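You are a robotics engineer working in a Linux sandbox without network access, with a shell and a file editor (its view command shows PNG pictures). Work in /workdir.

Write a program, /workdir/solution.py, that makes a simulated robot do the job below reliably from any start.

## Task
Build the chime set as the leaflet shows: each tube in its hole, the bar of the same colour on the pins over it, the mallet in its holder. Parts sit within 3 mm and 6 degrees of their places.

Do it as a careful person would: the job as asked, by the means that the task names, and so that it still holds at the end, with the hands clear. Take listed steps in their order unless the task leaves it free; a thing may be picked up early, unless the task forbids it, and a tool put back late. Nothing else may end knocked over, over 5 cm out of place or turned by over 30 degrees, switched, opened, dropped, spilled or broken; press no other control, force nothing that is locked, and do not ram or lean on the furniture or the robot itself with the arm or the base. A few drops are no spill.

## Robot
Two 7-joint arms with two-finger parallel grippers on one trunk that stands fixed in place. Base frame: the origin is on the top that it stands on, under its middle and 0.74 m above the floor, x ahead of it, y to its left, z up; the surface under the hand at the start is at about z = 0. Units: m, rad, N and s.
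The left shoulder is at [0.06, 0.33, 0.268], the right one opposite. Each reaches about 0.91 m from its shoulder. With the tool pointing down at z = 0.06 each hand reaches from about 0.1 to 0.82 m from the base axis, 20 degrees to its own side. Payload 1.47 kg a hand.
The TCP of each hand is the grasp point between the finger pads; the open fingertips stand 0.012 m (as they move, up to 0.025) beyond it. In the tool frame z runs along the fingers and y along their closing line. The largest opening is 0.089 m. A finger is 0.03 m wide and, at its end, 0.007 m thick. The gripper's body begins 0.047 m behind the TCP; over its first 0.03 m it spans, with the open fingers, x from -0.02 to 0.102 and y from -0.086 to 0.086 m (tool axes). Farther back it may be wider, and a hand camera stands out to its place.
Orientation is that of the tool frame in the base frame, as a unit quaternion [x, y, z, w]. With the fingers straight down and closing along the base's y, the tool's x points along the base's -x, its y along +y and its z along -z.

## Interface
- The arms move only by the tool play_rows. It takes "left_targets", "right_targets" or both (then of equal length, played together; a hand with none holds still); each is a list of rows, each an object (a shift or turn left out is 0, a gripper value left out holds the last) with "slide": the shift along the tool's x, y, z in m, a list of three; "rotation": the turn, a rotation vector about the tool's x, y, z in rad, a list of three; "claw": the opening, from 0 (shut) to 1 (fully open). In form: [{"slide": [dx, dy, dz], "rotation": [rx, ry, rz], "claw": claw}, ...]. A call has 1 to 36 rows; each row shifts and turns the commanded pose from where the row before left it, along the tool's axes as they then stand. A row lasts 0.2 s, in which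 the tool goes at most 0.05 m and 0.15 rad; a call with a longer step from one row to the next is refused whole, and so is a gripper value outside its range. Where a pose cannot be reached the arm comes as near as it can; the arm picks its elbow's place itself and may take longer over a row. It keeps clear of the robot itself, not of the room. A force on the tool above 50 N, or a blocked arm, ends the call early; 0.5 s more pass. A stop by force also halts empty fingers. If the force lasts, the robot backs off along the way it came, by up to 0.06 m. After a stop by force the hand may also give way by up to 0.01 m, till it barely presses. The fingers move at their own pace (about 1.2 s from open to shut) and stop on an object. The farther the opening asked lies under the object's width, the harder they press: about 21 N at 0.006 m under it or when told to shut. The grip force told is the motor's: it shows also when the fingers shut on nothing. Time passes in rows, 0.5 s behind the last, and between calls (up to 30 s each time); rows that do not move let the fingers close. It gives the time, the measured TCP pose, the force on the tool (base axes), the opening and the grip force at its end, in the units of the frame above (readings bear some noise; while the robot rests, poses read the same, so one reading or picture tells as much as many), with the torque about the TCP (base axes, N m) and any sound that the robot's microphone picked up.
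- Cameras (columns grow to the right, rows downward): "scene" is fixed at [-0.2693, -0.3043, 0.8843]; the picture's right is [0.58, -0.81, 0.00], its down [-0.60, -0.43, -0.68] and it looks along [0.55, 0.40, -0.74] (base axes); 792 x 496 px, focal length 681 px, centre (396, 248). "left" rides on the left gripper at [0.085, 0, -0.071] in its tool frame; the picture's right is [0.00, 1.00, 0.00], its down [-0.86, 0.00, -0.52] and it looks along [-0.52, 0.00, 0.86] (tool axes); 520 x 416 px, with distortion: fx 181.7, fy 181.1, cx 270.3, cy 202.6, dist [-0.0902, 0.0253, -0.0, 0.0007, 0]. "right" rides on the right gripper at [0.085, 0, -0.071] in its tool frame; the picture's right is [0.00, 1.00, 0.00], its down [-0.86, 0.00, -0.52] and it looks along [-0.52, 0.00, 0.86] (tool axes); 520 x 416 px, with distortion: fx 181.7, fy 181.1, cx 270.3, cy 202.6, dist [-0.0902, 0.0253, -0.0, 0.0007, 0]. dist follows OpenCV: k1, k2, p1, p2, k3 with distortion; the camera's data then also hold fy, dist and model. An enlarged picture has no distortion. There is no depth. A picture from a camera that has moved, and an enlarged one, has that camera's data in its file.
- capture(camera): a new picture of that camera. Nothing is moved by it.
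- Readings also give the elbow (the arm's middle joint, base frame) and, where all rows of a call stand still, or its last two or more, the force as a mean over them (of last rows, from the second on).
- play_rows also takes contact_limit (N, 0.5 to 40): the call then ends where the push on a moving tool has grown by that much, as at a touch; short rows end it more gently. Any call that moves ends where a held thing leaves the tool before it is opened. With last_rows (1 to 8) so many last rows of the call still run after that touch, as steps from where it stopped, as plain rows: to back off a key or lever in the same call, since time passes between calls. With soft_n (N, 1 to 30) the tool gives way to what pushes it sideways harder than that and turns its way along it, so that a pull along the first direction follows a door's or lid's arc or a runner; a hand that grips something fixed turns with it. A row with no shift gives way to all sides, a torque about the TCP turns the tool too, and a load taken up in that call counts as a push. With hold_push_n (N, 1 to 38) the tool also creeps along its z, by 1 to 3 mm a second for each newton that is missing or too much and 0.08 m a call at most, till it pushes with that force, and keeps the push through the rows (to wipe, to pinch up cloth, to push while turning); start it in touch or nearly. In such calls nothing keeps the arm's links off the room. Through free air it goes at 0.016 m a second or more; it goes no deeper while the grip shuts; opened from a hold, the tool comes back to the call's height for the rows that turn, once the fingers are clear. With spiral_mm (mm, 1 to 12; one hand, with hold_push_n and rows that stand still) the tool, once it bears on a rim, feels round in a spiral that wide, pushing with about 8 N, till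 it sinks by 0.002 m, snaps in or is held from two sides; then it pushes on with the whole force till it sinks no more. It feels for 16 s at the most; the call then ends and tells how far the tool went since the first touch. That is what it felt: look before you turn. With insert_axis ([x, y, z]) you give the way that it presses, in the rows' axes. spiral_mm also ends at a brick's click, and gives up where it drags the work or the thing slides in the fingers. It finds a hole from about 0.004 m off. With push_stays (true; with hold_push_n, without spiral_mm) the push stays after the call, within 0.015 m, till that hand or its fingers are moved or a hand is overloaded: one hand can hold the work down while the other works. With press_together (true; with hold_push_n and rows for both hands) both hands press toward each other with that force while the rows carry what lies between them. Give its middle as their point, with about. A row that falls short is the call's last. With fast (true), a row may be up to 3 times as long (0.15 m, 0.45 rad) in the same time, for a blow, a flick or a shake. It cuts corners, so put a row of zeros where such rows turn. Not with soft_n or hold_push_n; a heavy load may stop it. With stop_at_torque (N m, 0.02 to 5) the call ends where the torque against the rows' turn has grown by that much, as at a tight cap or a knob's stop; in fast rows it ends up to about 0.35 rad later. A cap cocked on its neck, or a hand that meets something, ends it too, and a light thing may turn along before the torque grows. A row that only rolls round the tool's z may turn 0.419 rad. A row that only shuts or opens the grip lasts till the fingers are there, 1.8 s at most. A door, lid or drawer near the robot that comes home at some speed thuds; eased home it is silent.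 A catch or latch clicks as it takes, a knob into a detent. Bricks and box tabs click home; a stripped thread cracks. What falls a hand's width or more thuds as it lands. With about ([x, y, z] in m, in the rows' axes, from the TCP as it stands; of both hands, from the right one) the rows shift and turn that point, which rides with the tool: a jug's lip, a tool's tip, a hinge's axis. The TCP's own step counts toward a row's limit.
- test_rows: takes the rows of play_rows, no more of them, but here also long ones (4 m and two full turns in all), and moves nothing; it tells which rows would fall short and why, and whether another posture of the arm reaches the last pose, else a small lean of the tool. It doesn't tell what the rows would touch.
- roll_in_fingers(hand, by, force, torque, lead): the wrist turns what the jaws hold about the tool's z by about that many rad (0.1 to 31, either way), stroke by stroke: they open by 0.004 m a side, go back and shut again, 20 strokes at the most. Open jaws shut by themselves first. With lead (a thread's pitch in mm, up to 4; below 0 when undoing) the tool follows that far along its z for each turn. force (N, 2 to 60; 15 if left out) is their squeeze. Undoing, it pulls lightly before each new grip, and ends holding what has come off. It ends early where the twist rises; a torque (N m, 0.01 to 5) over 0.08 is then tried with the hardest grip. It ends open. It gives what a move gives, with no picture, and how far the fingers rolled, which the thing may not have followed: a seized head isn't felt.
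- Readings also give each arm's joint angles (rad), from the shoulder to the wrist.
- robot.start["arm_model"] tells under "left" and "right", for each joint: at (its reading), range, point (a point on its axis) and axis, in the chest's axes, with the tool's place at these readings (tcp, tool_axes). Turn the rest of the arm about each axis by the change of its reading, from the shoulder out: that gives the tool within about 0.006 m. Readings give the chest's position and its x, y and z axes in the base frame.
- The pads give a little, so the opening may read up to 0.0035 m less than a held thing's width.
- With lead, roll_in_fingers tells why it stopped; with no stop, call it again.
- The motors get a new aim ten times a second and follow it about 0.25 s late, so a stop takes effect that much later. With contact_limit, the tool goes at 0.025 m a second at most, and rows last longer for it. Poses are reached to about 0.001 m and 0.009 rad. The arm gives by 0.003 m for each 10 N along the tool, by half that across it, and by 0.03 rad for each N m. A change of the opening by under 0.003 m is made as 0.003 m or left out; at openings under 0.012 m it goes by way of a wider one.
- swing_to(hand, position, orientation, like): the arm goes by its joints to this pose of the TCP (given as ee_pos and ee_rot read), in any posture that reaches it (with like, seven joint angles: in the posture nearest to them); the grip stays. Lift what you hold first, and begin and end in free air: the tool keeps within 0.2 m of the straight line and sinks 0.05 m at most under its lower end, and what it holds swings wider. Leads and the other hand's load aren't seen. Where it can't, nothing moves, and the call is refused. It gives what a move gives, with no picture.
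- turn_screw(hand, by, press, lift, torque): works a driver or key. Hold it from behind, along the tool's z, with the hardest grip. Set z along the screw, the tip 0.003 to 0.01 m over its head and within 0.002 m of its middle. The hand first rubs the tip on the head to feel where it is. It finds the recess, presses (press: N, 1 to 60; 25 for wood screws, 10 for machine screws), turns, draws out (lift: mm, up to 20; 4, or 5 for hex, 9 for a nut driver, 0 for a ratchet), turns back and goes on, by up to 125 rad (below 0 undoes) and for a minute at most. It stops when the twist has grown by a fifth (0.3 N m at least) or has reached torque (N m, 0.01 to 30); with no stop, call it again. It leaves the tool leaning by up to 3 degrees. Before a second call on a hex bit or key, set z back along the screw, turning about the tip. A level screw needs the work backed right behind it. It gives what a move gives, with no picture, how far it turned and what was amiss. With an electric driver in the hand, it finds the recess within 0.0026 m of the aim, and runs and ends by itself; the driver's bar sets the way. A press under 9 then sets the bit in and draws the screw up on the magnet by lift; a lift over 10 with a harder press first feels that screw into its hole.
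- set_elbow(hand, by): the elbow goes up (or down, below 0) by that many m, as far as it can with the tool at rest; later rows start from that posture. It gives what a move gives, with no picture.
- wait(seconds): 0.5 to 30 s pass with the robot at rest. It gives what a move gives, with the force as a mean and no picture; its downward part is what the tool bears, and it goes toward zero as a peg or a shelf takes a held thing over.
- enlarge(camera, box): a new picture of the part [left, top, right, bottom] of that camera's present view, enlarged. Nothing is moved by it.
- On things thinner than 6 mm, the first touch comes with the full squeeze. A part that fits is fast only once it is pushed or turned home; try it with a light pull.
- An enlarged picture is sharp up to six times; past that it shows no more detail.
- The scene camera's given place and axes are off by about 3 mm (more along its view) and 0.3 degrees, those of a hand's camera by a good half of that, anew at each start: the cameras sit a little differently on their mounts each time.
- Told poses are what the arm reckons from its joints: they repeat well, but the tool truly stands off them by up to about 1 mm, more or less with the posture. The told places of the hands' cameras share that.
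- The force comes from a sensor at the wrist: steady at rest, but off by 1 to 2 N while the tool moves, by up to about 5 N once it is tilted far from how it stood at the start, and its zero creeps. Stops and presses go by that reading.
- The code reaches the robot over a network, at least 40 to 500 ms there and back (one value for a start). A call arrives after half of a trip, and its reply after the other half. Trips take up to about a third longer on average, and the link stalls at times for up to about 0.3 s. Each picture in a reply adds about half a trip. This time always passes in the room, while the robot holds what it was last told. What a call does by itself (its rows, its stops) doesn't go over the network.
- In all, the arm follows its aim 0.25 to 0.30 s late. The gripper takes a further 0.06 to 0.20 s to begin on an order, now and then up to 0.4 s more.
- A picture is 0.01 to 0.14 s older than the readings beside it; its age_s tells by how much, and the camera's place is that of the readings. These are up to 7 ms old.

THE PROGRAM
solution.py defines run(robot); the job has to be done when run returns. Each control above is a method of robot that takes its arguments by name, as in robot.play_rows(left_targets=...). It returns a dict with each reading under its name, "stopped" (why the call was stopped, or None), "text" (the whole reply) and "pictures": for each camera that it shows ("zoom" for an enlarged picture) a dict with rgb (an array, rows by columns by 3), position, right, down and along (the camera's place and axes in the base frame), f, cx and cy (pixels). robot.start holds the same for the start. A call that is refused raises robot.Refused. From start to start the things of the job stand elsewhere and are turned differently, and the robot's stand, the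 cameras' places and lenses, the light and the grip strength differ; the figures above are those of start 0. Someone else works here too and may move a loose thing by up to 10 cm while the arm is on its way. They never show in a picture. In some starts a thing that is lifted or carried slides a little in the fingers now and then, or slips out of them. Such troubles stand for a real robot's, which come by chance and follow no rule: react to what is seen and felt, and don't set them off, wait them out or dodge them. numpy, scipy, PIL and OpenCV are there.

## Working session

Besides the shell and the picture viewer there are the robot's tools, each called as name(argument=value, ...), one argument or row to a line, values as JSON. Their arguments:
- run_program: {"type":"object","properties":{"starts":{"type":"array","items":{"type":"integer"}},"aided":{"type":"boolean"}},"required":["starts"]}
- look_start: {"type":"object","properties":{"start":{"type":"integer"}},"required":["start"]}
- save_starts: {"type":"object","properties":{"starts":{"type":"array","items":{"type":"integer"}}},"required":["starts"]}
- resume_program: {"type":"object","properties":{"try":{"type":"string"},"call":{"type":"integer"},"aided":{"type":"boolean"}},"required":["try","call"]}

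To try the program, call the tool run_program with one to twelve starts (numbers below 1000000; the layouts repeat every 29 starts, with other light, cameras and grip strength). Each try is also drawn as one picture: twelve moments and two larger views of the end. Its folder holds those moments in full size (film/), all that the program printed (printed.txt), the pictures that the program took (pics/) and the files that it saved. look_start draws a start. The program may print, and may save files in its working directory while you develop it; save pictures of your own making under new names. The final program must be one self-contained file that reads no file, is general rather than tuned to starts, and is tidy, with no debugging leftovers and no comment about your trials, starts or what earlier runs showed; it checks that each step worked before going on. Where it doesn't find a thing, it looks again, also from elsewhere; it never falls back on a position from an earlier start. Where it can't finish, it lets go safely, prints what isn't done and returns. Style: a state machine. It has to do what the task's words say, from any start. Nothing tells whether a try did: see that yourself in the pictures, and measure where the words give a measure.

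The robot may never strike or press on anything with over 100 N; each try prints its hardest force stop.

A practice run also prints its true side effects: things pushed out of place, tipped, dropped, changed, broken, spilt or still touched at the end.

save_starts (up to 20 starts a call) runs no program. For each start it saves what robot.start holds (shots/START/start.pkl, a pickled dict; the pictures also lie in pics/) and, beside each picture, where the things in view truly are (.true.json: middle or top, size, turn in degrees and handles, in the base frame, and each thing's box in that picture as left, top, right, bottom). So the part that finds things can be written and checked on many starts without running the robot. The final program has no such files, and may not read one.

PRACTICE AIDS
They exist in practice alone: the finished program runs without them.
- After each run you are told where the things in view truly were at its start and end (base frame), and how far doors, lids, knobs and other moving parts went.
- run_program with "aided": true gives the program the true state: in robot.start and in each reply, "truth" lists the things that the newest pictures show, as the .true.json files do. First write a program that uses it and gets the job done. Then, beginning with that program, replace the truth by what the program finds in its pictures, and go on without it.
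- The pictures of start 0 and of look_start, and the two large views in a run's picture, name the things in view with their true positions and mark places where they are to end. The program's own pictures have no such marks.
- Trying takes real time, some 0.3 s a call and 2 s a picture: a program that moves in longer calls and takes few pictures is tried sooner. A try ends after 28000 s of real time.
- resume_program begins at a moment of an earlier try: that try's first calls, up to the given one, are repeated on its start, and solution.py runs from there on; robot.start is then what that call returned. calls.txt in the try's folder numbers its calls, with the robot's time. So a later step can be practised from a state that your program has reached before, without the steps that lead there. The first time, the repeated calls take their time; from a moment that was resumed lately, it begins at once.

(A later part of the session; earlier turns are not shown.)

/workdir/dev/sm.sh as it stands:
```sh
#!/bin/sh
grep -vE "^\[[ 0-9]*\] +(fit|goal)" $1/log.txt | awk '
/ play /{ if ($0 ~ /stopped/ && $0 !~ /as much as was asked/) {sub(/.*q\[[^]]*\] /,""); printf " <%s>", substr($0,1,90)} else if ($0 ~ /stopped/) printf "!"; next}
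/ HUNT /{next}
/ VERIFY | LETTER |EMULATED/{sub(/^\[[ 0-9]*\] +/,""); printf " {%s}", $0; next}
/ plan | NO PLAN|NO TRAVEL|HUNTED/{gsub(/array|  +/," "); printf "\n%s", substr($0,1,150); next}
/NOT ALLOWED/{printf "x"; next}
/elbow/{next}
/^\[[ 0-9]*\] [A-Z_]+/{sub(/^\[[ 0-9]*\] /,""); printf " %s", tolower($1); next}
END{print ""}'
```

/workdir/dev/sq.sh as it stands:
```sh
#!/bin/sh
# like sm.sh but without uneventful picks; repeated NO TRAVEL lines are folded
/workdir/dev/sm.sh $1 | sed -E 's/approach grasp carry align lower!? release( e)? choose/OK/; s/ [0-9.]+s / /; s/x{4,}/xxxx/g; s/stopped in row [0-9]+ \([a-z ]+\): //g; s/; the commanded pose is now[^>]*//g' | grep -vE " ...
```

run_program(
  starts=[14,17,18,20,26,21,24,28],
  aided=true,
)

```text
start 14: the program ran to its end; ended at 1184 s after 650 calls; force stops 0; side effects: none; picture: runs/025_start14/film.png
truly, at the start (base frame, m): resonator tube middle [0.235, -0.13, 0.05], turned -90.0 degrees; chime bar middle [0.285, 0.407, 0.025], turned -90.0 degrees; resonator tube middle [0.349, -0.085, 0.045], turned 10.0 degrees; chime bar middle [0.285, 0.319, 0.025], turned -90.0 degrees; resonator tube middle [0.263, -0.235, 0.041], turned 37.0 degrees; chime bar middle [0.285, 0.495, 0.025], turned -90.0 degrees; resonator tube middle [0.286, -0.057, 0.036], turned 144.0 degrees; chime bar middle [0.285, 0.363, 0.025], turned -90.0 degrees; resonator tube middle [0.401, -0.144, 0.021], turned -144.0 degrees; chime bar middle [0.285, 0.451, 0.025], turned -90.0 degrees; chime mallet middle [0.34, -0.22, 0.101], turned -90.0 degrees; sliding door middle [0.54, 0.119, 0.301], slid to 0.97 (shut 0.0, open 0.97); chime set leaflet middle [0.456, 0.13, 0.149], turned -90.0 degrees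; chime frame middle [0.285, 0.127, 0.064], turned -90.0 degrees; chime work board middle [0.285, 0.13, 0.026], turned -90.0 degrees
truly, at the end (base frame, m): resonator tube middle [0.286, 0.227, 0.061], turned -9.0 degrees; chime bar middle [0.286, 0.228, 0.107], turned -90.0 degrees; resonator tube middle [0.391, 0.026, 0.024], turned -14.0 degrees; chime bar middle [0.285, 0.319, 0.025], turned -90.0 degrees; resonator tube middle [0.286, 0.137, 0.069], turned -9.0 degrees; chime bar middle [0.285, 0.138, 0.107], turned -90.0 degrees; resonator tube middle [0.285, 0.094, 0.074], turned -142.0 degrees; chime bar middle [0.286, 0.291, 0.02], turned -90.0 degrees; resonator tube middle [0.285, 0.047, 0.077], turned -55.0 degrees; chime bar middle [0.285, 0.048, 0.107], turned -90.0 degrees; chime mallet middle [0.336, -0.011, 0.146], turned -105.0 degrees; chime frame middle [0.285, 0.127, 0.064], turned -90.0 degrees; sliding door middle [0.54, 0.119, 0.301], slid to 0.97 (shut 0.0, open 0.97); chime set leaflet middle [0.456, 0.13, 0.149], turned -90.0 degrees
truly, parts that move: sliding door slides from 0 (shut) to 970 (open) mm: 970 at the start, 970 to 970 on the way, 970 at the end
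Not in place: orange tube, orange bar, green bar.

start 17: the program ran to its end; ended at 1041 s after 548 calls; force stops 0; side effects: none; picture: runs/025_start17/film.png
truly, at the start (base frame, m): resonator tube middle [0.165, -0.095, 0.038], turned 5.0 degrees; chime bar middle [0.285, 0.407, 0.025], turned -90.0 degrees; resonator tube middle [0.308, -0.055, 0.045], turned -45.0 degrees; chime bar middle [0.285, 0.319, 0.025], turned -90.0 degrees; resonator tube middle [0.264, -0.239, 0.041], turned 144.0 degrees; chime bar middle [0.285, 0.495, 0.025], turned -90.0 degrees; resonator tube middle [0.382, -0.135, 0.036], turned -24.0 degrees; chime bar middle [0.285, 0.363, 0.025], turned -90.0 degrees; resonator tube middle [0.301, -0.134, 0.033], turned -54.0 degrees; chime bar middle [0.285, 0.451, 0.025], turned -90.0 degrees; chime mallet middle [0.34, -0.22, 0.101], turned -90.0 degrees; sliding door middle [0.54, 0.119, 0.301], slid to 0.97 (shut 0.0, open 0.97); chime set leaflet middle [0.456, 0.13, 0.149], turned -90.0 degrees; chime frame middle [0.285, 0.127, 0.064], turned -90.0 degrees; chime work board middle [0.285, 0.13, 0.026], turned -90.0 degrees
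truly, at the end (base frame, m): resonator tube middle [0.286, 0.228, 0.061], turned 56.0 degrees; chime bar middle [0.285, 0.227, 0.107], turned -90.0 degrees; resonator tube middle [0.285, 0.183, 0.065], turned -89.0 degrees; chime bar middle [0.285, 0.182, 0.107], turned -90.0 degrees; resonator tube middle [0.286, 0.138, 0.069], turned 117.0 degrees; chime bar middle [0.285, 0.139, 0.107], turned -90.0 degrees; resonator tube middle [0.286, 0.092, 0.074], turned -54.0 degrees; chime bar middle [0.285, 0.093, 0.107], turned -90.0 degrees; resonator tube middle [0.285, 0.048, 0.077], turned -5.0 degrees; chime bar middle [0.286, 0.253, 0.097], turned -90.0 degrees; chime mallet middle [0.337, -0.01, 0.146], turned 175.0 degrees; chime frame middle [0.285, 0.127, 0.064], turned -90.0 degrees; sliding door middle [0.54, 0.119, 0.301], slid to 0.97 (shut 0.0, open 0.97); chime set leaflet middle [0.456, 0.13, 0.149], turned -90.0 degrees
truly, parts that move: sliding door slides from 0 (shut) to 970 (open) mm: 970 at the start, 970 to 970 on the way, 970 at the end
Not in place: blue bar.

start 18: the program ran to its end; ended at 754 s after 444 calls; force stops 0; side effects: none; picture: runs/025_start18/film.png
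truly, at the start (base frame, m): resonator tube middle [0.235, -0.08, 0.05], turned -90.0 degrees; chime bar middle [0.285, 0.457, 0.025], turned -90.0 degrees; resonator tube middle [0.335, -0.02, 0.045], turned -90.0 degrees; chime bar middle [0.285, 0.369, 0.025], turned -90.0 degrees; resonator tube middle [0.187, -0.158, 0.041], turned 38.0 degrees; chime bar middle [0.285, 0.545, 0.025], turned -90.0 degrees; resonator tube middle [0.223, -0.029, 0.036], turned -108.0 degrees; chime bar middle [0.285, 0.413, 0.025], turned -90.0 degrees; resonator tube middle [0.287, -0.058, 0.033], turned 121.0 degrees; chime bar middle [0.285, 0.501, 0.025], turned -90.0 degrees; chime mallet middle [0.34, -0.17, 0.101], turned -90.0 degrees; sliding door middle [0.54, 0.169, 0.301], slid to 0.97 (shut 0.0, open 0.97); chime set leaflet middle [0.46, 0.168, 0.149], turned -90.0 degrees; chime frame middle [0.285, 0.177, 0.064], turned -90.0 degrees; chime work board middle [0.285, 0.18, 0.026], turned -90.0 degrees
truly, at the end (base frame, m): resonator tube middle [0.285, 0.279, 0.061], turned -131.0 degrees; chime bar middle [0.285, 0.278, 0.107], turned -90.0 degrees; resonator tube middle [0.285, 0.233, 0.065], turned -137.0 degrees; chime bar middle [0.284, 0.233, 0.107], turned -90.0 degrees; resonator tube middle [0.284, 0.189, 0.069], turned -14.0 degrees; chime bar middle [0.285, 0.188, 0.107], turned -90.0 degrees; resonator tube middle [0.285, 0.143, 0.074], turned -170.0 degrees; chime bar middle [0.284, 0.143, 0.107], turned -90.0 degrees; resonator tube middle [0.284, 0.099, 0.077], turned 69.0 degrees; chime bar middle [0.284, 0.098, 0.107], turned -90.0 degrees; chime mallet middle [0.334, 0.04, 0.146], turned 132.0 degrees; chime frame middle [0.285, 0.177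, 0.064], turned -90.0 degrees; sliding door middle [0.54, 0.169, 0.301], slid to 0.97 (shut 0.0, open 0.97); chime set leaflet middle [0.46, 0.168, 0.149], turned -90.0 degrees; chime work board middle [0.285, 0.18, 0.026], turned -90.0 degrees
truly, parts that move: sliding door slides from 0 (shut) to 970 (open) mm: 970 at the start, 970 to 970 on the way, 970 at the end
The chime set is built.

start 20: the program ran to its end; ended at 951 s after 509 calls; force stops 0; side effects: none; picture: runs/025_start20/film.png
truly, at the start (base frame, m): resonator tube middle [0.137, -0.13, 0.038], turned -33.0 degrees; chime bar middle [0.285, 0.407, 0.025], turned -90.0 degrees; resonator tube middle [0.31, -0.059, 0.045], turned -167.0 degrees; chime bar middle [0.285, 0.319, 0.025], turned -90.0 degrees; resonator tube middle [0.261, -0.177, 0.041], turned -161.0 degrees; chime bar middle [0.285, 0.495, 0.025], turned -90.0 degrees; resonator tube middle [0.158, 0.078, 0.014], turned 66.0 degrees; chime bar middle [0.285, 0.363, 0.025], turned -90.0 degrees; resonator tube middle [0.403, -0.146, 0.021], turned -69.0 degrees; chime bar middle [0.285, 0.451, 0.025], turned -90.0 degrees; chime mallet middle [0.34, -0.22, 0.101], turned -90.0 degrees; sliding door middle [0.54, 0.119, 0.301], slid to 0.97 (shut 0.0, open 0.97); chime set leaflet middle [0.456, 0.13, 0.149], turned -90.0 degrees; chime frame middle [0.285, 0.127, 0.064], turned -90.0 degrees; chime work board middle [0.285, 0.13, 0.026], turned -90.0 degrees
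truly, at the end (base frame, m): resonator tube middle [0.285, 0.228, 0.061], turned -93.0 degrees; chime bar middle [0.285, 0.228, 0.107], turned -90.0 degrees; resonator tube middle [0.285, 0.184, 0.065], turned 143.0 degrees; chime bar middle [0.285, 0.183, 0.107], turned -90.0 degrees; resonator tube middle [0.285, 0.137, 0.069], turned -144.0 degrees; chime bar middle [0.284, 0.137, 0.107], turned -90.0 degrees; resonator tube middle [0.285, 0.093, 0.074], turned 18.0 degrees; chime bar middle [0.285, 0.093, 0.107], turned -90.0 degrees; resonator tube middle [0.284, 0.048, 0.077], turned 21.0 degrees; chime bar middle [0.286, 0.158, 0.096], turned 89.0 degrees; chime mallet middle [0.333, -0.01, 0.146], turned 4.0 degrees; chime frame middle [0.285, 0.127, 0.064], turned -90.0 degrees; sliding door middle [0.54, 0.119, 0.301], slid to 0.97 (shut 0.0, open 0.97); chime set leaflet middle [0.456, 0.13, 0.149], turned -90.0 degrees
truly, parts that move: sliding door slides from 0 (shut) to 970 (open) mm: 970 at the start, 970 to 970 on the way, 970 at the end
Not in place: blue bar.

start 26: the program ran to its end; ended at 1270 s after 723 calls; force stops 0; side effects: none; picture: runs/025_start26/film.png
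truly, at the start (base frame, m): resonator tube middle [0.103, -0.133, 0.038], turned -138.0 degrees; chime bar middle [0.235, 0.407, 0.025], turned -90.0 degrees; resonator tube middle [0.269, -0.068, 0.045], turned -82.0 degrees; chime bar middle [0.235, 0.319, 0.025], turned -90.0 degrees; resonator tube middle [0.207, -0.303, 0.029], turned -41.0 degrees; chime bar middle [0.235, 0.495, 0.025], turned -90.0 degrees; resonator tube middle [0.12, -0.027, 0.024], turned -54.0 degrees; chime bar middle [0.235, 0.363, 0.025], turned -90.0 degrees; resonator tube middle [0.224, -0.119, 0.033], turned -95.0 degrees; chime bar middle [0.235, 0.451, 0.025], turned -90.0 degrees; chime mallet middle [0.29, -0.22, 0.101], turned -90.0 degrees; sliding door middle [0.49, 0.119, 0.301], slid to 0.97 (shut 0.0, open 0.97); chime set leaflet middle [0.407, 0.13, 0.149], turned -90.0 degrees; chime frame middle [0.235, 0.127, 0.064], turned -90.0 degrees; chime work board middle [0.235, 0.13, 0.026], turned -90.0 degrees
truly, at the end (base frame, m): resonator tube middle [0.235, 0.227, 0.061], turned -71.0 degrees; chime bar middle [0.236, 0.228, 0.107], turned -90.0 degrees; resonator tube middle [0.236, 0.184, 0.065], turned -9.0 degrees; chime bar middle [0.234, 0.182, 0.107], turned -90.0 degrees; resonator tube middle [0.235, 0.138, 0.069], turned -56.0 degrees; chime bar middle [0.235, 0.138, 0.107], turned -90.0 degrees; resonator tube middle [0.235, 0.093, 0.074], turned 173.0 degrees; chime bar middle [0.236, 0.255, 0.091], turned -89.0 degrees; resonator tube middle [0.236, 0.048, 0.077], turned -20.0 degrees; chime bar middle [0.235, 0.048, 0.107], turned -90.0 degrees; chime mallet middle [0.283, -0.01, 0.146], turned -76.0 degrees; sliding door middle [0.49, 0.119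, 0.301], slid to 0.97 (shut 0.0, open 0.97); chime set leaflet middle [0.407, 0.13, 0.149], turned -90.0 degrees; chime frame middle [0.235, 0.127, 0.064], turned -90.0 degrees
truly, parts that move: sliding door slides from 0 (shut) to 970 (open) mm: 970 at the start, 970 to 970 on the way, 970 at the end
Not in place: green bar.

start 21: the program ran to its end; ended at 1055 s after 608 calls; force stops 0; side effects: none; picture: runs/025_start21/film.png
truly, at the start (base frame, m): resonator tube middle [0.149, -0.108, 0.038], turned 107.0 degrees; chime bar middle [0.285, 0.407, 0.025], turned -90.0 degrees; resonator tube middle [0.37, -0.055, 0.045], turned 12.0 degrees; chime bar middle [0.285, 0.319, 0.025], turned -90.0 degrees; resonator tube middle [0.155, -0.22, 0.014], turned 89.0 degrees; chime bar middle [0.285, 0.495, 0.025], turned -90.0 degrees; resonator tube middle [0.282, -0.124, 0.036], turned -88.0 degrees; chime bar middle [0.285, 0.363, 0.025], turned -90.0 degrees; resonator tube middle [0.402, -0.164, 0.021], turned -157.0 degrees; chime bar middle [0.285, 0.451, 0.025], turned -90.0 degrees; chime mallet middle [0.34, -0.22, 0.101], turned -90.0 degrees; sliding door middle [0.54, 0.119, 0.301], slid to 0.97 (shut 0.0, open 0.97); chime set leaflet middle [0.456, 0.13, 0.149], turned -90.0 degrees; chime frame middle [0.285, 0.127, 0.064], turned -90.0 degrees; chime work board middle [0.285, 0.13, 0.026], turned -90.0 degrees
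truly, at the end (base frame, m): resonator tube middle [0.286, 0.228, 0.061], turned 178.0 degrees; chime bar middle [0.285, 0.228, 0.107], turned -90.0 degrees; resonator tube middle [0.286, 0.182, 0.065], turned 155.0 degrees; chime bar middle [0.285, 0.182, 0.107], turned -90.0 degrees; resonator tube middle [0.286, 0.137, 0.069], turned -73.0 degrees; chime bar middle [0.286, 0.138, 0.107], turned -90.0 degrees; resonator tube middle [0.285, 0.094, 0.074], turned -10.0 degrees; chime bar middle [0.286, 0.092, 0.107], turned -90.0 degrees; resonator tube middle [0.286, 0.049, 0.077], turned 108.0 degrees; chime bar middle [0.285, 0.048, 0.107], turned -89.0 degrees; chime mallet middle [0.335, -0.011, 0.146], turned 135.0 degrees; chime frame middle [0.285, 0.127, 0.064], turned -90.0 degrees; sliding door middle [0.54, 0.119, 0.301], slid to 0.97 (shut 0.0, open 0.97); chime set leaflet middle [0.456, 0.13, 0.149], turned -90.0 degrees
truly, parts that move: sliding door slides from 0 (shut) to 970 (open) mm: 970 at the start, 970 to 970 on the way, 970 at the end
The chime set is built.

start 24: the program ran to its end; ended at 1528 s after 865 calls; force stops 0; side effects: none; picture: runs/025_start24/film.png
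truly, at the start (base frame, m): resonator tube middle [0.185, -0.18, 0.05], turned -90.0 degrees; chime bar middle [0.235, 0.357, 0.025], turned -90.0 degrees; resonator tube middle [0.254, -0.112, 0.045], turned -16.0 degrees; chime bar middle [0.235, 0.269, 0.025], turned -90.0 degrees; resonator tube middle [0.206, -0.289, 0.041], turned -166.0 degrees; chime bar middle [0.235, 0.445, 0.025], turned -90.0 degrees; resonator tube middle [0.37, -0.273, 0.014], turned -104.0 degrees; chime bar middle [0.235, 0.313, 0.025], turned -90.0 degrees; resonator tube middle [0.137, -0.14, 0.033], turned 170.0 degrees; chime bar middle [0.235, 0.401, 0.025], turned -90.0 degrees; chime mallet middle [0.29, -0.27, 0.101], turned -90.0 degrees; sliding door middle [0.49, 0.069, 0.301], slid to 0.97 (shut 0.0, open 0.97); chime set leaflet middle [0.406, 0.08, 0.149], turned -90.0 degrees; chime frame middle [0.235, 0.077, 0.064], turned -90.0 degrees; chime work board middle [0.235, 0.08, 0.026], turned -90.0 degrees
truly, at the end (base frame, m): resonator tube middle [0.236, 0.179, 0.061], turned -144.0 degrees; chime bar middle [0.236, 0.178, 0.107], turned -90.0 degrees; resonator tube middle [0.236, 0.134, 0.065], turned -63.0 degrees; chime bar middle [0.236, 0.133, 0.107], turned -90.0 degrees; resonator tube middle [0.236, 0.089, 0.069], turned -162.0 degrees; chime bar middle [0.236, 0.089, 0.107], turned -89.0 degrees; resonator tube middle [0.237, 0.044, 0.074], turned 21.0 degrees; chime bar middle [0.236, 0.044, 0.107], turned -90.0 degrees; resonator tube middle [0.237, -0.001, 0.077], turned 110.0 degrees; chime bar middle [0.236, -0.002, 0.107], turned -90.0 degrees; chime mallet middle [0.286, -0.06, 0.146], turned -167.0 degrees; cd case middle [0.282, 0.774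, 0.513], turned -90.0 degrees; cd case middle [0.277, 0.786, 0.513], turned -90.0 degrees; iron heat dial middle [0.33, 0.875, 0.159], turned to 0.0 degrees (shut 0.0, open 270.0)
truly, parts that move: sliding door slides from 0 (shut) to 970 (open) mm: 970 at the start, 970 to 970 on the way, 970 at the end; iron heat dial turns from 0 (shut) to 270 (open) degrees: 0 at the start, 0 to 0 on the way, 0 at the end
The chime set is built.

start 28: the program ran to its end; ended at 544 s after 334 calls; force stops 0; side effects: none; picture: runs/025_start28/film.png
truly, at the start (base frame, m): resonator tube middle [0.204, -0.058, 0.05], turned -73.0 degrees; chime bar middle [0.285, 0.457, 0.025], turned -90.0 degrees; resonator tube middle [0.36, -0.021, 0.045], turned 89.0 degrees; chime bar middle [0.285, 0.369, 0.025], turned -90.0 degrees; resonator tube middle [0.188, -0.151, 0.041], turned 28.0 degrees; chime bar middle [0.285, 0.545, 0.025], turned -90.0 degrees; resonator tube middle [0.433, -0.202, 0.014], turned -100.0 degrees; chime bar middle [0.285, 0.413, 0.025], turned -90.0 degrees; resonator tube middle [0.371, -0.117, 0.033], turned -59.0 degrees; chime bar middle [0.285, 0.501, 0.025], turned -90.0 degrees; chime mallet middle [0.34, -0.17, 0.101], turned -90.0 degrees; sliding door middle [0.54, 0.169, 0.301], slid to 0.97 (shut 0.0, open 0.97); chime set leaflet middle [0.456, 0.18, 0.149], turned -90.0 degrees; chime frame middle [0.285, 0.177, 0.064], turned -90.0 degrees; chime work board middle [0.285, 0.18, 0.026], turned -90.0 degrees
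truly, at the end (base frame, m): resonator tube middle [0.286, 0.278, 0.061], turned -132.0 degrees; chime bar middle [0.285, 0.278, 0.107], turned -90.0 degrees; resonator tube middle [0.285, 0.232, 0.065], turned 33.0 degrees; chime bar middle [0.286, 0.232, 0.107], turned -90.0 degrees; resonator tube middle [0.286, 0.189, 0.069], turned 11.0 degrees; chime bar middle [0.284, 0.188, 0.107], turned -90.0 degrees; resonator tube middle [0.285, 0.143, 0.074], turned -84.0 degrees; chime bar middle [0.285, 0.143, 0.107], turned -90.0 degrees; resonator tube middle [0.285, 0.097, 0.077], turned 39.0 degrees; chime bar middle [0.285, 0.097, 0.107], turned -90.0 degrees; chime mallet middle [0.335, 0.041, 0.146], turned -120.0 degrees; chime frame middle [0.285, 0.177, 0.064], turned -90.0 degrees; sliding door middle [0.54, 0.169, 0.301], slid to 0.97 (shut 0.0, open 0.97); chime set leaflet middle [0.456, 0.18, 0.149], turned -90.0 degrees; chime work board middle [0.285, 0.18, 0.026], turned -90.0 degrees
truly, parts that move: sliding door slides from 0 (shut) to 970 (open) mm: 970 at the start, 970 to 970 on the way, 970 at the end
The chime set is built.
```

```bash
cd /workdir; for k in 14 17 20 26; do echo "== $k"; dev/sq.sh runs/025_start$k | cut -c1-210 | head -24; done
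```

```text
== 14
 find_frame survey choose
[ 52 49] plan green tube right seat at[287.2 -57.4 70.9] [-135 0 0] w30/42 c0.0 m12 approach grasp recover {VERIFY v26 n4 green tube q0.93 4}
[ 113 102] HUNTED green tube [ -14.3 -271.8 60.1] z[ 0.2 -0.1 57.3] yaw0.1 [( ([-0.6, 0.1, -0.1]), 0)] [] choose
[ 113 102] plan orange tube right seat at[350.2 -85.6 89. ] [-135 0 0] w30/42 c0.0 m12 approach grasp carry {EMULATED SLIP orange tube 6 12 [326.4  15.5 209.5]} recover {VERIFY v35 n4 orange tube q0.87 2}
[ 212 175] HUNTED orange tube [104.1 -77.8 27.5] z[-1.2 57.2 3. ] yaw88.1 [( ([-0.1, -0.6, -1.7]), 87)] [] choose
[ 371 338] NO PLAN orange tube [390.5 59.5 27.5] z[-1. 57.2 3. ] yaw87.9 41.6s
[ 372 338] NO PLAN to rescue orange tube {VERIFY v55 n4 orange tube q0.87 4}
[ 433 380] HUNTED orange tube [104.1 -78. 27.3] z[-1.5 57.2 3.2] yaw87.7 [( ([-0.3, -0.4, -1.5]), 87)] [] choosexxxx
[ 468 399] NO PLAN orange tube [390.5 59.3 27.3] z[-1.3 57.2 3.2] yaw87.6 35.2s
[ 469 399] NO PLAN to rescue orange tube {VERIFY v63 n4 orange tube q0.86 3}
[ 552 453] HUNTED orange tube [104. -77.8 26.9] z[-1.3 57.2 3. ] yaw87.8 [( ([-0.2, -0.6, -1.2]), 87)] [] choosexxxx
[ 595 473] NO PLAN orange tube [390.5 59.6 26.9] z[-1.2 57.2 3. ] yaw87.7 42.8s
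[ 597 473] NO PLAN to rescue orange tube {VERIFY v71 n4 orange tube q0.88 2}
[ 671 525] HUNTED orange tube [104.2 -78. 26.7] z[-1. 57.2 2.4] yaw87.9 [( ([-0.1, -0.4, -1.4]), 87)] [] choosexxxx
[ 707 544] NO PLAN orange tube [390.6 59.3 26.7] z[-0.8 57.2 2.4] yaw87.8 36.3s
[ 708 544] NO PLAN to rescue orange tube {VERIFY v79 n4 orange tube q0.85 3}
[ 786 596] HUNTED orange tube [104.1 -77.8 27.2] z[-1.7 57.2 3.2] yaw89.2 [( ([-0.5, -0.5, -1.4]), 87)] [] choose
[ 788 596] plan green bar left seat at[285.5 362.9 44.6] [-180 0 0] w26/38 c1.7 m12 approach grasp carry {EMULATED SLIP green bar 5 12 [285.8 295.2 154.6]} recover {VERIFY v88 n4 green bar q0.94 19}
[ 914 690] HUNTED green bar [ -0.3 152.3 22.5] z[ -0.2 -25.6 51.3] yaw-179.8 [( ([-0.6, 0. , -0.2]), 27)] [] choose
[ 915 690] plan red bar left seat at[285.3 407. 44.7] [-180 0 0] w26/38 c1.7 m12 approach grasp carry {EMULATED SLIP red bar 9 10 [286.6 227.7 154.7]} recover {VERIFY v97 n4 red bar q0.90 4}
[ 992 748] HUNTED red bar [ -1.9 112. 98.8] z[-0.1 34.9 45.4] yaw-179.6 [( ([-1. , -0.1, -0.8]), 39)] [] choose
[ 998 748] NO PLAN red bar [285. 249.6 98.8] z[-0.1 34.9 45.4] yaw-179.7 5.5s
[1077 823] NO PLAN green bar [286.6 289.9 22.5] z[ -0.3 -25.6 51.3] yaw-179.9 3.3s
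[1083 823] plan red bar left RESCUE aside None at[212.1 230.8 115.4] [-180 0 -39] c10.8 approach choose
== 17
 find_frame survey choose
[ 83 95] plan red tube right seat at[165.9 -95.4 85.9] [-120 0 0] w30/42 c0.0 m12 approach grasp carry {EMULATED SLIP red tube 8 14 [225.8  65.9 218.6]} recover {VERIFY v29 n4 red tube q0.77 1}
[ 198 175] HUNTED red tube [-114.6 57.8 15.4] z[ 8.4 56.6 2.4] yaw-7.8 [( ([0.1, 0.4, 0.2]), 88)] [] choose
[ 340 321] plan red tube left lay down at[165.9 158.2 24.1] [-8 0 2] w75/87 c1.3 m12 OK
[ 381 364] plan red tube left stand up at[ 216.9 -163.5 44.1] [ 90 -28 0] w30/42 c1.0 m12 OK
[ 443 431] NO PLAN orange bar [285.6 318.9 27. ] z[-0. -0. 57.3] yaw0.2 2.1s
[ 533 529] plan blue bar left seat at[285.3 451. 44.6] [-180 0 0] w26/38 c1.7 m12 approach grasp carry {EMULATED SLIP blue bar 10 16 [285.7 215.3 155. ]} recover {VERIFY v68 n4 blue bar q0.99 1}
[ 626 602] HUNTED blue bar [ 0.1 116. 99.7] z[-0.1 21.7 53. ] yaw-179.7 [( ([-0.1, 0.2, -0.4]), 21)] [] choose
[ 630 602] NO PLAN blue bar [286.1 253.8 99.7] z[-0.1 21.7 53. ] yaw-179.8 3.6s
[ 633 602] plan yellow bar left seat at[285.1 495. 44.7] [-180 0 0] w26/38 c0.0 m12 approach grasp carry {EMULATED SLIP yellow bar 6 15 [285.2 396.7 155. ]} recover {VERIFY v77 n4 yellow bar q0.88 1}
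[ 749 706] HUNTED yellow bar [ -0.8 274.3 27.1] z[-0. -0.1 57.3] yaw-1.7 [( ([-0.4, -0.1, 0.4]), 0)] [] choose
[ 797 748] NO PLAN to rescue blue bar {VERIFY v89 n4 blue bar q0.99 0}
[ 853 794] HUNTED blue bar [ -0. 116. 99.8] z[-0. 21.7 53. ] yaw-179.7 [( ([-0. , 0.1, -0.5]), 21)] [] choose
[ 856 794] NO PLAN blue bar [286. 253.8 99.8] z[-0. 21.7 53. ] yaw-179.8 2.5s
[ 869 794] NO PLAN to rescue blue bar {VERIFY v97 n4 blue bar q0.99 0}
[ 918 842] HUNTED blue bar [ 0.1 116. 99.9] z[-0. 21.7 53. ] yaw-179.7 [( ([-0.1, 0.2, -0.6]), 21)] [] choose
[ 920 842] NO PLAN blue bar [286.1 253.8 99.9] z[-0. 21.7 53. ] yaw-179.7 1.5s
[ 927 842] NO PLAN to rescue blue bar {VERIFY v105 n4 blue bar q0.98 1}
[ 989 891] HUNTED blue bar [ 0.2 116.2 99.8] z[-0.1 22.2 52.8] yaw-179.7 [( ([-0.3, 0. , -0.5]), 21)] [] choose
[ 991 891] NO PLAN blue bar [286.3 253.9 99.8] z[-0. 22.2 52.8] yaw-179.7 1.7s
[1000 891] NO PLAN to rescue blue bar {VERIFY v113 n4 blue bar q0.99 0}
[1053 942] HUNTED blue bar [ 0.1 115.9 99.7] z[-0.1 21.4 53.2] yaw-179.7 [( ([-0.1, 0.3, -0.3]), 21)] [] choose
[1058 956] plan mallet right seat at[ 340.7 -220.1 186.2] [-165 0 0] w24/36 c0.0 m12 approach grasp carry align lower nestle release choose
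[1093 992] plan mallet right seat at[331.4 -7.8 231.1] [-105 -1 0] w24/36 c0.1 m12 approach grasp carry align lower nestle release choose check finish
== 20
 find_frame survey choose
[ 171 184] plan green tube right stand up at[136.5 84.4 32.2] [159 33 0] w30/42 c1.2 m12 OK
[ 352 275] NO PLAN orange bar [285. 317.5 27. ] z[ 0. 0. 57.3] yaw-0.1 4.4s
[ 441 373] plan blue bar left seat at[285.1 449.6 44.7] [180 0 0] w26/38 c1.6 m12 approach grasp carry {EMULATED SLIP blue bar 12 16 [285.1 147.3 155. ]} recover {VERIFY v56 n4 blue bar q0.90 2}
[ 552 455] HUNTED blue bar [-0.9 20.6 98.2] z[ 0. 35.9 44.7] yaw-180.0 [( ([-0.2, 2. , -0.2]), 141)] [] choose
[ 557 455] NO PLAN blue bar [284.2 157.6 98.2] z[ 0.1 35.9 44.7] yaw180.0 4.8s
[ 714 513] NO PLAN to rescue blue bar {VERIFY v68 n4 blue bar q0.92 1}
[ 772 599] HUNTED blue bar [-1.1 20.4 97.8] z[ 0.1 34.4 45.8] yaw179.8 [( ([-0.1, 2.2, 0.2]), 141)] [] choose
[ 778 599] NO PLAN blue bar [284.1 157.3 97.8] z[ 0.1 34.4 45.8] yaw179.7 6.0sxxxx
[ 874 619] NO PLAN to rescue blue bar {VERIFY v76 n4 blue bar q0.92 1}
[ 938 692] HUNTED blue bar [-1.2 20.3 98. ] z[ 0.1 33.6 46.4] yaw179.8 [( ([0. , 2.2, 0. ]), 141)] [] choose
[ 941 692] NO PLAN blue bar [284. 157.2 98. ] z[ 0.1 33.6 46.4] yaw179.7 2.3sxxxx
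[ 968 707] NO PLAN to rescue blue bar {VERIFY v84 n4 blue bar q0.90 1}
[1027 750] HUNTED blue bar [-1.1 20.4 97.8] z[ 0.1 34. 46.1] yaw179.8 [( ([-0. , 2.1, 0.2]), 141)] [] choose
[1029 750] NO PLAN blue bar [284. 157.4 97.8] z[ 0.2 34. 46.1] yaw179.8 2.4sxxxx
[1057 766] NO PLAN to rescue blue bar {VERIFY v92 n4 blue bar q0.94 1}
[1103 809] HUNTED blue bar [-1.2 20.2 98. ] z[-0. 33.5 46.5] yaw179.7 [( ([0. , 2.3, 0. ]), 141)] [] choose
[1106 818] plan mallet right seat at[ 340.2 -221.7 186.2] [-165 0 0] w24/36 c0.0 m12 approach grasp carry {EMULATED SLIP mallet 7 8 [335.1 -12.6 281. ]} recover {VERIFY v101 n4 mallet q0.89 1}
[1202 881] HUNTED mallet [ 3.1 -322.7 23.7] z[-14.8 -55.2 3.2] yaw-105.1 [( ([-1.3, -3.8, 1. ]), 87)] [] choose
[1203 881] plan mallet right seat at[ 286.6 -190.6 41.6] [-105 27 0] w24/36 c0.9 m12 approach grasp carry align lower! align lower nestle release choose check finish
== 26
 find_frame survey choose
[ 55 51] plan green tube right seat at[119.1 -28.1 58.9] [-150 0 0] w30/42 c0.0 m12 approach grasp carry {EMULATED SLIP green tube 5 9 [165.5  20.5 191.5]} recover {VERIFY v26 n4 green tube q0.89 1}
[ 165 127] HUNTED green tube [-200. -200.8 15.8] z[-53.6 19.7 4.6] yaw53.3 [( ([1.1, 1.1, 0.1]), 86)] [] choose
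[ 166 127] plan orange tube right seat at[268.3 -68.9 89. ] [-120 0 0] w30/42 c0.0 m12 approach grasp carry {EMULATED SLIP orange tube 5 12 [260.4  -6.6 209.5]} recover {VERIFY v35 n4 orange tube q0.39 19} {VER
[ 427 265] HUNTED orange tube [ -37.5 -197.7 27.7] z[-36.7 -43.9 2.6] yaw-38.4 [( ([ 0.9, 1.2, -0.1]), 88)] [] choose
[ 514 378] plan orange tube left stand up at[197.9 -59.4 44.1] [ 50 -27 0] w30/42 c1.0 m12 OK
[ 596 435] plan green tube left lay down at[ 71.8 -77.5 31.9] [160 -5 0] w25/37 c1.3 m12 OK
[ 644 476] plan green tube left stand up at[ 163.4 -149.8 44.2] [-90 33 0] w30/42 c1.3 m12 OKxxxx
[ 730 539] NO PLAN orange bar [234.6 318.4 27. ] z[ 0.1 0.1 57.3] yaw-0.1 2.9s
[ 734 539] plan green bar left seat at[234.6 362.5 44.7] [180 0 0] w26/38 c1.7 m12 approach grasp carry {EMULATED SLIP green bar 7 12 [234.6 227.7 154.9]} recover {VERIFY v76 n4 green bar q0.95 1}
[ 808 593] HUNTED green bar [ 0.9 120.2 94.8] z[ -0.1 -15.3 55.2] yaw178.6 [( ([ 0.1, 0.9, -0.4]), 15)] [] choose
[ 812 593] plan green bar left seat at[176.5 258.8 114.2] [179 0 -2] w26/33 c8.8 m12 approach grasp recover {VERIFY v85 n4 green bar q0.97 0}
[ 877 649] HUNTED green bar [ 1.5 116.7 94.2] z[ -0.1 -12.3 56. ] yaw-178.7 [( ([0.5, 0.5, 0.2]), 12)] [] choose
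[ 879 649] NO PLAN green bar [235.5 253.9 94.2] z[ -0.1 -12.3 56. ] yaw-178.6 2.6s
[ 948 649] plan red bar left seat at[237.5 404.3 43.6] [-178 -14 -7] w26/38 c2.8 m12 approach grasp carry {EMULATED SLIP red bar 6 10 [241.2 312.3 153.8]} recover {VERIFY v94 n4 red bar q0.92 1}
[1069 762] HUNTED red bar [ 1.1 168.7 32.4] z[-0. 0. 57.3] yaw167.4 [( ([-0. , 0.1, 0.1]), 0)] ['orange bar'] {VERIFY v102 n4 orange bar q0.92 3}
[1159 826] HUNTED orange bar [ -0.1 178.3 29.3] z[ 0.4 9.9 56.4] yaw175.0 [( ([ 0.2, 0.9, -1.8]), 0)] [] choose
[1201 861] plan orange bar left seat at[234.2 320.7 45.3] [175 0 17] w26/38 c2.8 m12 approach choose
[1327 952] NO PLAN to rescue green bar {VERIFY v127 n4 green bar q0.98 0}
[1366 996] HUNTED green bar [ 1.6 116.5 94. ] z[ -0.1 -11.3 56.2] yaw-178.7 [( ([ 0.4, 0.8, -0.6]), 12)] [] choose
[1369 996] NO PLAN green bar [235.6 253.7 94. ] z[ -0.1 -11.3 56.2] yaw-178.7 2.4s
[1399 1016] NO PLAN to rescue green bar {VERIFY v135 n4 green bar q0.98 0}
[1438 1051] HUNTED green bar [ 1.5 116.6 93.9] z[ -0.1 -11.3 56.2] yaw-178.7 [( ([ 0.5, 0.7, -0.4]), 12)] [] choose
[1440 1051] NO PLAN green bar [235.5 253.8 93.9] z[ -0.1 -11.3 56.2] yaw-178.7 2.3s
```

```bash
cd /workdir; for k in 18 21 24 28; do echo "== $k"; dev/sq.sh runs/025_start$k | cut -c1-230 | head -22; done
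```

```text
== 18
 find_frame survey choose
[ 160 180] plan yellow tube right seat at[ 187.9 -157.4 80.9] [-120 0 0] w30/42 c0.0 m12 approach grasp carry {EMULATED SLIP yellow tube 10 15 [250.5  63.7 201.7]} recover {VERIFY v38 n4 yellow tube q0.85 9}
[ 360 267] HUNTED yellow tube [ -20.2 -248.9 28.2] z[ 8.7 -56.6 2.9] yaw8.7 [( ([-1.3, -0.1, -0.7]), 87)] [] choose
[ 364 267] plan yellow tube left stand up at[266.5 -58. 44.6] [ 99 -27 0] w30/42 c0.9 m12 OK
[ 424 344] NO PLAN orange bar [285.9 370.2 27. ] z[-0.1 -0. 57.3] yaw0.0 5.0s
[ 506 434] plan blue bar left seat at[286. 502.1 44.6] [180 0 0] w26/38 c1.7 m12 approach grasp carry {EMULATED SLIP blue bar 16 16 [286.2  76.8 154.9]} recover {VERIFY v65 n4 blue bar q0.97 0}
[ 581 490] HUNTED blue bar [ -2.4 -114.3 97.9] z[ -1.4 -32.1 47.4] yaw177.9 [( ([-1.2, -0.6, 0.1]), 35)] [] choose
[ 583 490] NO PLAN blue bar [284.2 75.2 97.9] z[ -1.3 -32.1 47.4] yaw178.1 1.8s
[ 623 533] plan blue bar left RESCUE push [-36. 1.2 -0. ] at[361.8 81.7 125.4] [178 11 0] c0.4 approach push recover {VERIFY v77 n4 blue bar q0.96 1}
[ 695 585] HUNTED blue bar [ -33. -115.5 97.4] z[ -1.7 -26.1 51. ] yaw179.0 [( ([-0.7, -0. , -0.2]), 27)] [] choose
[ 725 630] plan mallet right seat at[ 341.1 -168.5 186.2] [-150 0 0] w24/36 c0.0 m12 approach grasp carry {EMULATED SLIP mallet 7 8 [335.3  39.5 280.9]} recover {VERIFY v90 n4 mallet q0.93 1}
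[ 813 692] HUNTED mallet [ 41.2 -148.3 102.1] z[-3.3 48.3 30.7] yaw-87.9 [( ([-1.8, 3.1, 3.1]), 58)] [] choose
[ 814 692] plan mallet right seat at[327.8 40.9 120.4] [-86 2 0] w24/36 c1.1 m12 approach grasp carry align lower nestle release choose check finish
== 21
 find_frame survey choose
[ 62 59] plan orange tube right seat at[368.9 -55.2 88.9] [-120 1 0] w30/42 c0.2 m12 approach grasp carry {EMULATED SLIP orange tube 9 12 [305.6 123.6 209.5]} recover {VERIFY v26 n4 orange tube q0.89 1}
[ 132 135] HUNTED orange tube [-14.4 45.4 102.1] z[-26.9 50.5 2.7] yaw27.3 [( ([ 0.7, -1.5, -0.6]), 87)] [] choosexxxx
[ 191 157] plan orange tube left lay down at[285.6 153.9 113.3] [-152 0 -3] w66/78 c2.5 m12 OK
[ 295 285] plan blue tube right seat at[ 400.5 -164.4 53. ] [-150 0 0] w30/42 c0.0 m12 approach grasp carry {EMULATED SLIP blue tube 3 17 [ 400.1 -163.   185.5]} recover {VERIFY v44 n4 blue tube q0.89 7}
[ 374 355] HUNTED blue tube [ 48.1 -316.3 28.1] z[56.4 8.7 5.1] yaw8.7 [( ([ 1.4, -0.6, -0.3]), 86)] [] choose
[ 382 355] plan blue tube right lay down at[ 296.4 -183.6 44.3] [-171 13 0] w25/37 c1.2 m12 OK
[ 417 411] plan blue tube left stand up at[ 212. -111. 44.5] [ 89 -25 0] w30/42 c0.9 m12 OK
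[ 579 499] plan yellow tube right lay down at[ 130.5 -214.9 31.9] [179 -3 15] w30/42 c1.6 m12 OK
[ 618 568] plan yellow tube left stand up at[ 211.4 -119.1 44.4] [ 90 -27 0] w30/42 c0.9 m12 OK
[ 690 639] plan orange tube right stand up at[ 248.1 -261.5 44.2] [ 90 -27 0] w30/42 c0.9 m12 OK
[ 754 700] NO PLAN orange bar [284. 319.8 27. ] z[ 0. 0.1 57.3] yaw-0.3 8.9s
[ 926 888] plan mallet right seat at[ 337.8 -219.9 186.2] [-165 0 0] w24/36 c0.0 m12 approach grasp carry {EMULATED SLIP mallet 4 8 [ 336.  -114.8  281. ]} recover {VERIFY v97 n4 mallet q0.93 1}
[1048 990] HUNTED mallet [ 41.8 -148.3 102.3] z[-3.3 48.3 30.6] yaw95.6 [( ([1. , 4.9, 2.8]), 58)] [] choose
[1050 990] plan mallet right seat at[325.5 -10.7 120.5] [-86 2 0] w24/36 c1.1 m12 approach grasp carry align lower nestle release choose check finish
== 24
 find_frame survey choose
[ 344 255] plan green tube right lay down at[ 388.8 -271.9 32. ] [-14 -4 -15] w30/42 c1.6 m12 OKxxxx
[ 422 318] plan green tube right stand up at[ 139.7 -175.6 43.3] [ 3 -48 0] w30/42 c1.7 m12 OK
[ 451 362] plan green tube right seat at[ 165. -140.9 70.9] [-120 0 0] w30/42 c0.0 m12 approach grasp carry {EMULATED SLIP green tube 9 10 [236.1  43.9 191.4]} recover {VERIFY v44 n4 green tube q0.86 0}
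[ 548 429] HUNTED green tube [ 21.7 -18.7 107.9] z[32.6 41.1 23. ] yaw70.5 [( ([-0.8, -0.7, -0.3]), 66)] [] choosexxxx
[ 717 504] plan green tube left lay down at[231.9 37.7 115.1] [ 51 -39 0] w25/32 c6.9 m12 approach grasp carry align carry put_aside carry set_down! recover {VERIFY v54 n4 green tube q0.90 3}
[ 886 620] HUNTED green tube [ -92.4 -225.7 27.9] z[-57.1 1.5 4.6] yaw-74.9 [( ([-0.7, -0.5, 0.1]), 87)] [] choose
[ 890 620] plan green tube right stand up at[ 144.6 -136.8 44.2] [ -2 -25 0] w30/42 c0.9 m12 OKxxxx
[ 977 714] NO PLAN orange bar [235.8 269.8 27. ] z[-0.1 -0. 57.3] yaw0.1 4.5s
[ 986 725] plan green bar left seat at[235.8 313.7 44.6] [-180 0 0] w26/38 c1.7 m12 approach grasp carry {EMULATED SLIP green bar 7 12 [235.6 178.5 154.6]} recover {VERIFY v69 n4 green bar q0.88 0}
[1059 790] HUNTED green bar [ -4.7 132.1 95.4] z[-0.2 0.6 57.3] yaw-172.9 [( ([-0.6, -0.7, 0.1]), 180)] [] choose
[1061 790] plan green bar left seat at[251.4 223.3 113.1] [-173 0 1] w26/38 c2.5 m12 approach grasp carry align {LETTER green bar 0.05} carry put_aside carry set_down! recover {VERIFY v79 n4 green bar q0.88 0}
[1143 862] HUNTED green bar [ 1. -66.3 103.4] z[-0.1 0.3 57.3] yaw-179.7 [( ([-0.7, -0.3, 0.1]), 180)] [] choose
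[1146 862] plan green bar left seat at[236.7 22.4 124.2] [-180 0 0] w26/38 c4.1 m12 approach grasp carry align {LETTER green bar 0.06} carry put_aside carry set_down! recover {VERIFY v89 n4 green bar q0.88 0}
[1222 933] HUNTED green bar [ -0.3 -66.3 103.3] z[-0.1 -0.1 57.3] yaw-179.8 [( ([-0.4, -0.3, 0.2]), 180)] [] choose
[1224 933] plan green bar left seat at[235.3 22.3 124. ] [-180 0 0] w26/38 c4.1 m12 approach grasp carry <the held thing left the tool> recover {VERIFY v98 n4 green bar q0.91 0}
[1288 995] HUNTED green bar [ -1.6 -65.2 103.5] z[-0.1 0.4 57.3] yaw179.7 [( ([-1.1, -0.4, 0. ]), 180)] [] choose
[1290 995] plan green bar left seat at[175.6 24.1 121. ] [180 0 0] w26/38 c3.9 m12 approach grasp carry align {LETTER green bar 0.05} carry put_aside carry set_down! recover {VERIFY v108 n4 green bar q0.88 0}
[1367 1068] HUNTED green bar [ 1.1 -66.5 103.6] z[-0.1 -0.7 57.3] yaw-179.5 [( ([-0.8, -0.1, -0.1]), 180)] [] choose
[1370 1068] plan green bar left seat at[236.7 21.9 124.3] [-180 0 -1] w26/38 c3.9 m12 approach grasp carry align {LETTER green bar 0.05} carry align hand_overx carry align lower release choosex
[1488 1166] plan orange bar left seat at[235.8 274.9 45.5] [-180 0 14] w26/38 c5.7 m12 approach grasp recover {VERIFY v123 n4 orange bar q0.87 149}
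[1548 1228] HUNTED orange bar [ -0.6 180.9 27.5] z[-0.2 -0. 57.3] yaw0.3 [( ([-0.9, -0.6, -0. ]), 0)] [] choosexxx
== 28
 find_frame survey choose
[ 209 203] plan green tube right lay down at[ 432.9 -203.8 30.5] [ 84 -11 -4] w48/60 c1.7 m12 OK
[ 278 265] plan green tube left stand up at[212.7 -99.1 44.3] [ 89 -26 0] w30/42 c0.9 m12 OK
[ 343 330] NO PLAN orange bar [285.6 369. 27. ] z[-0. 0. 57.3] yaw-0.0 7.0s
[ 490 498] plan mallet right seat at[ 340.7 -170.5 186.2] [-150 0 0] w24/36 c0.0 m12 approach grasp carry align lower nestle release choose check finish
```

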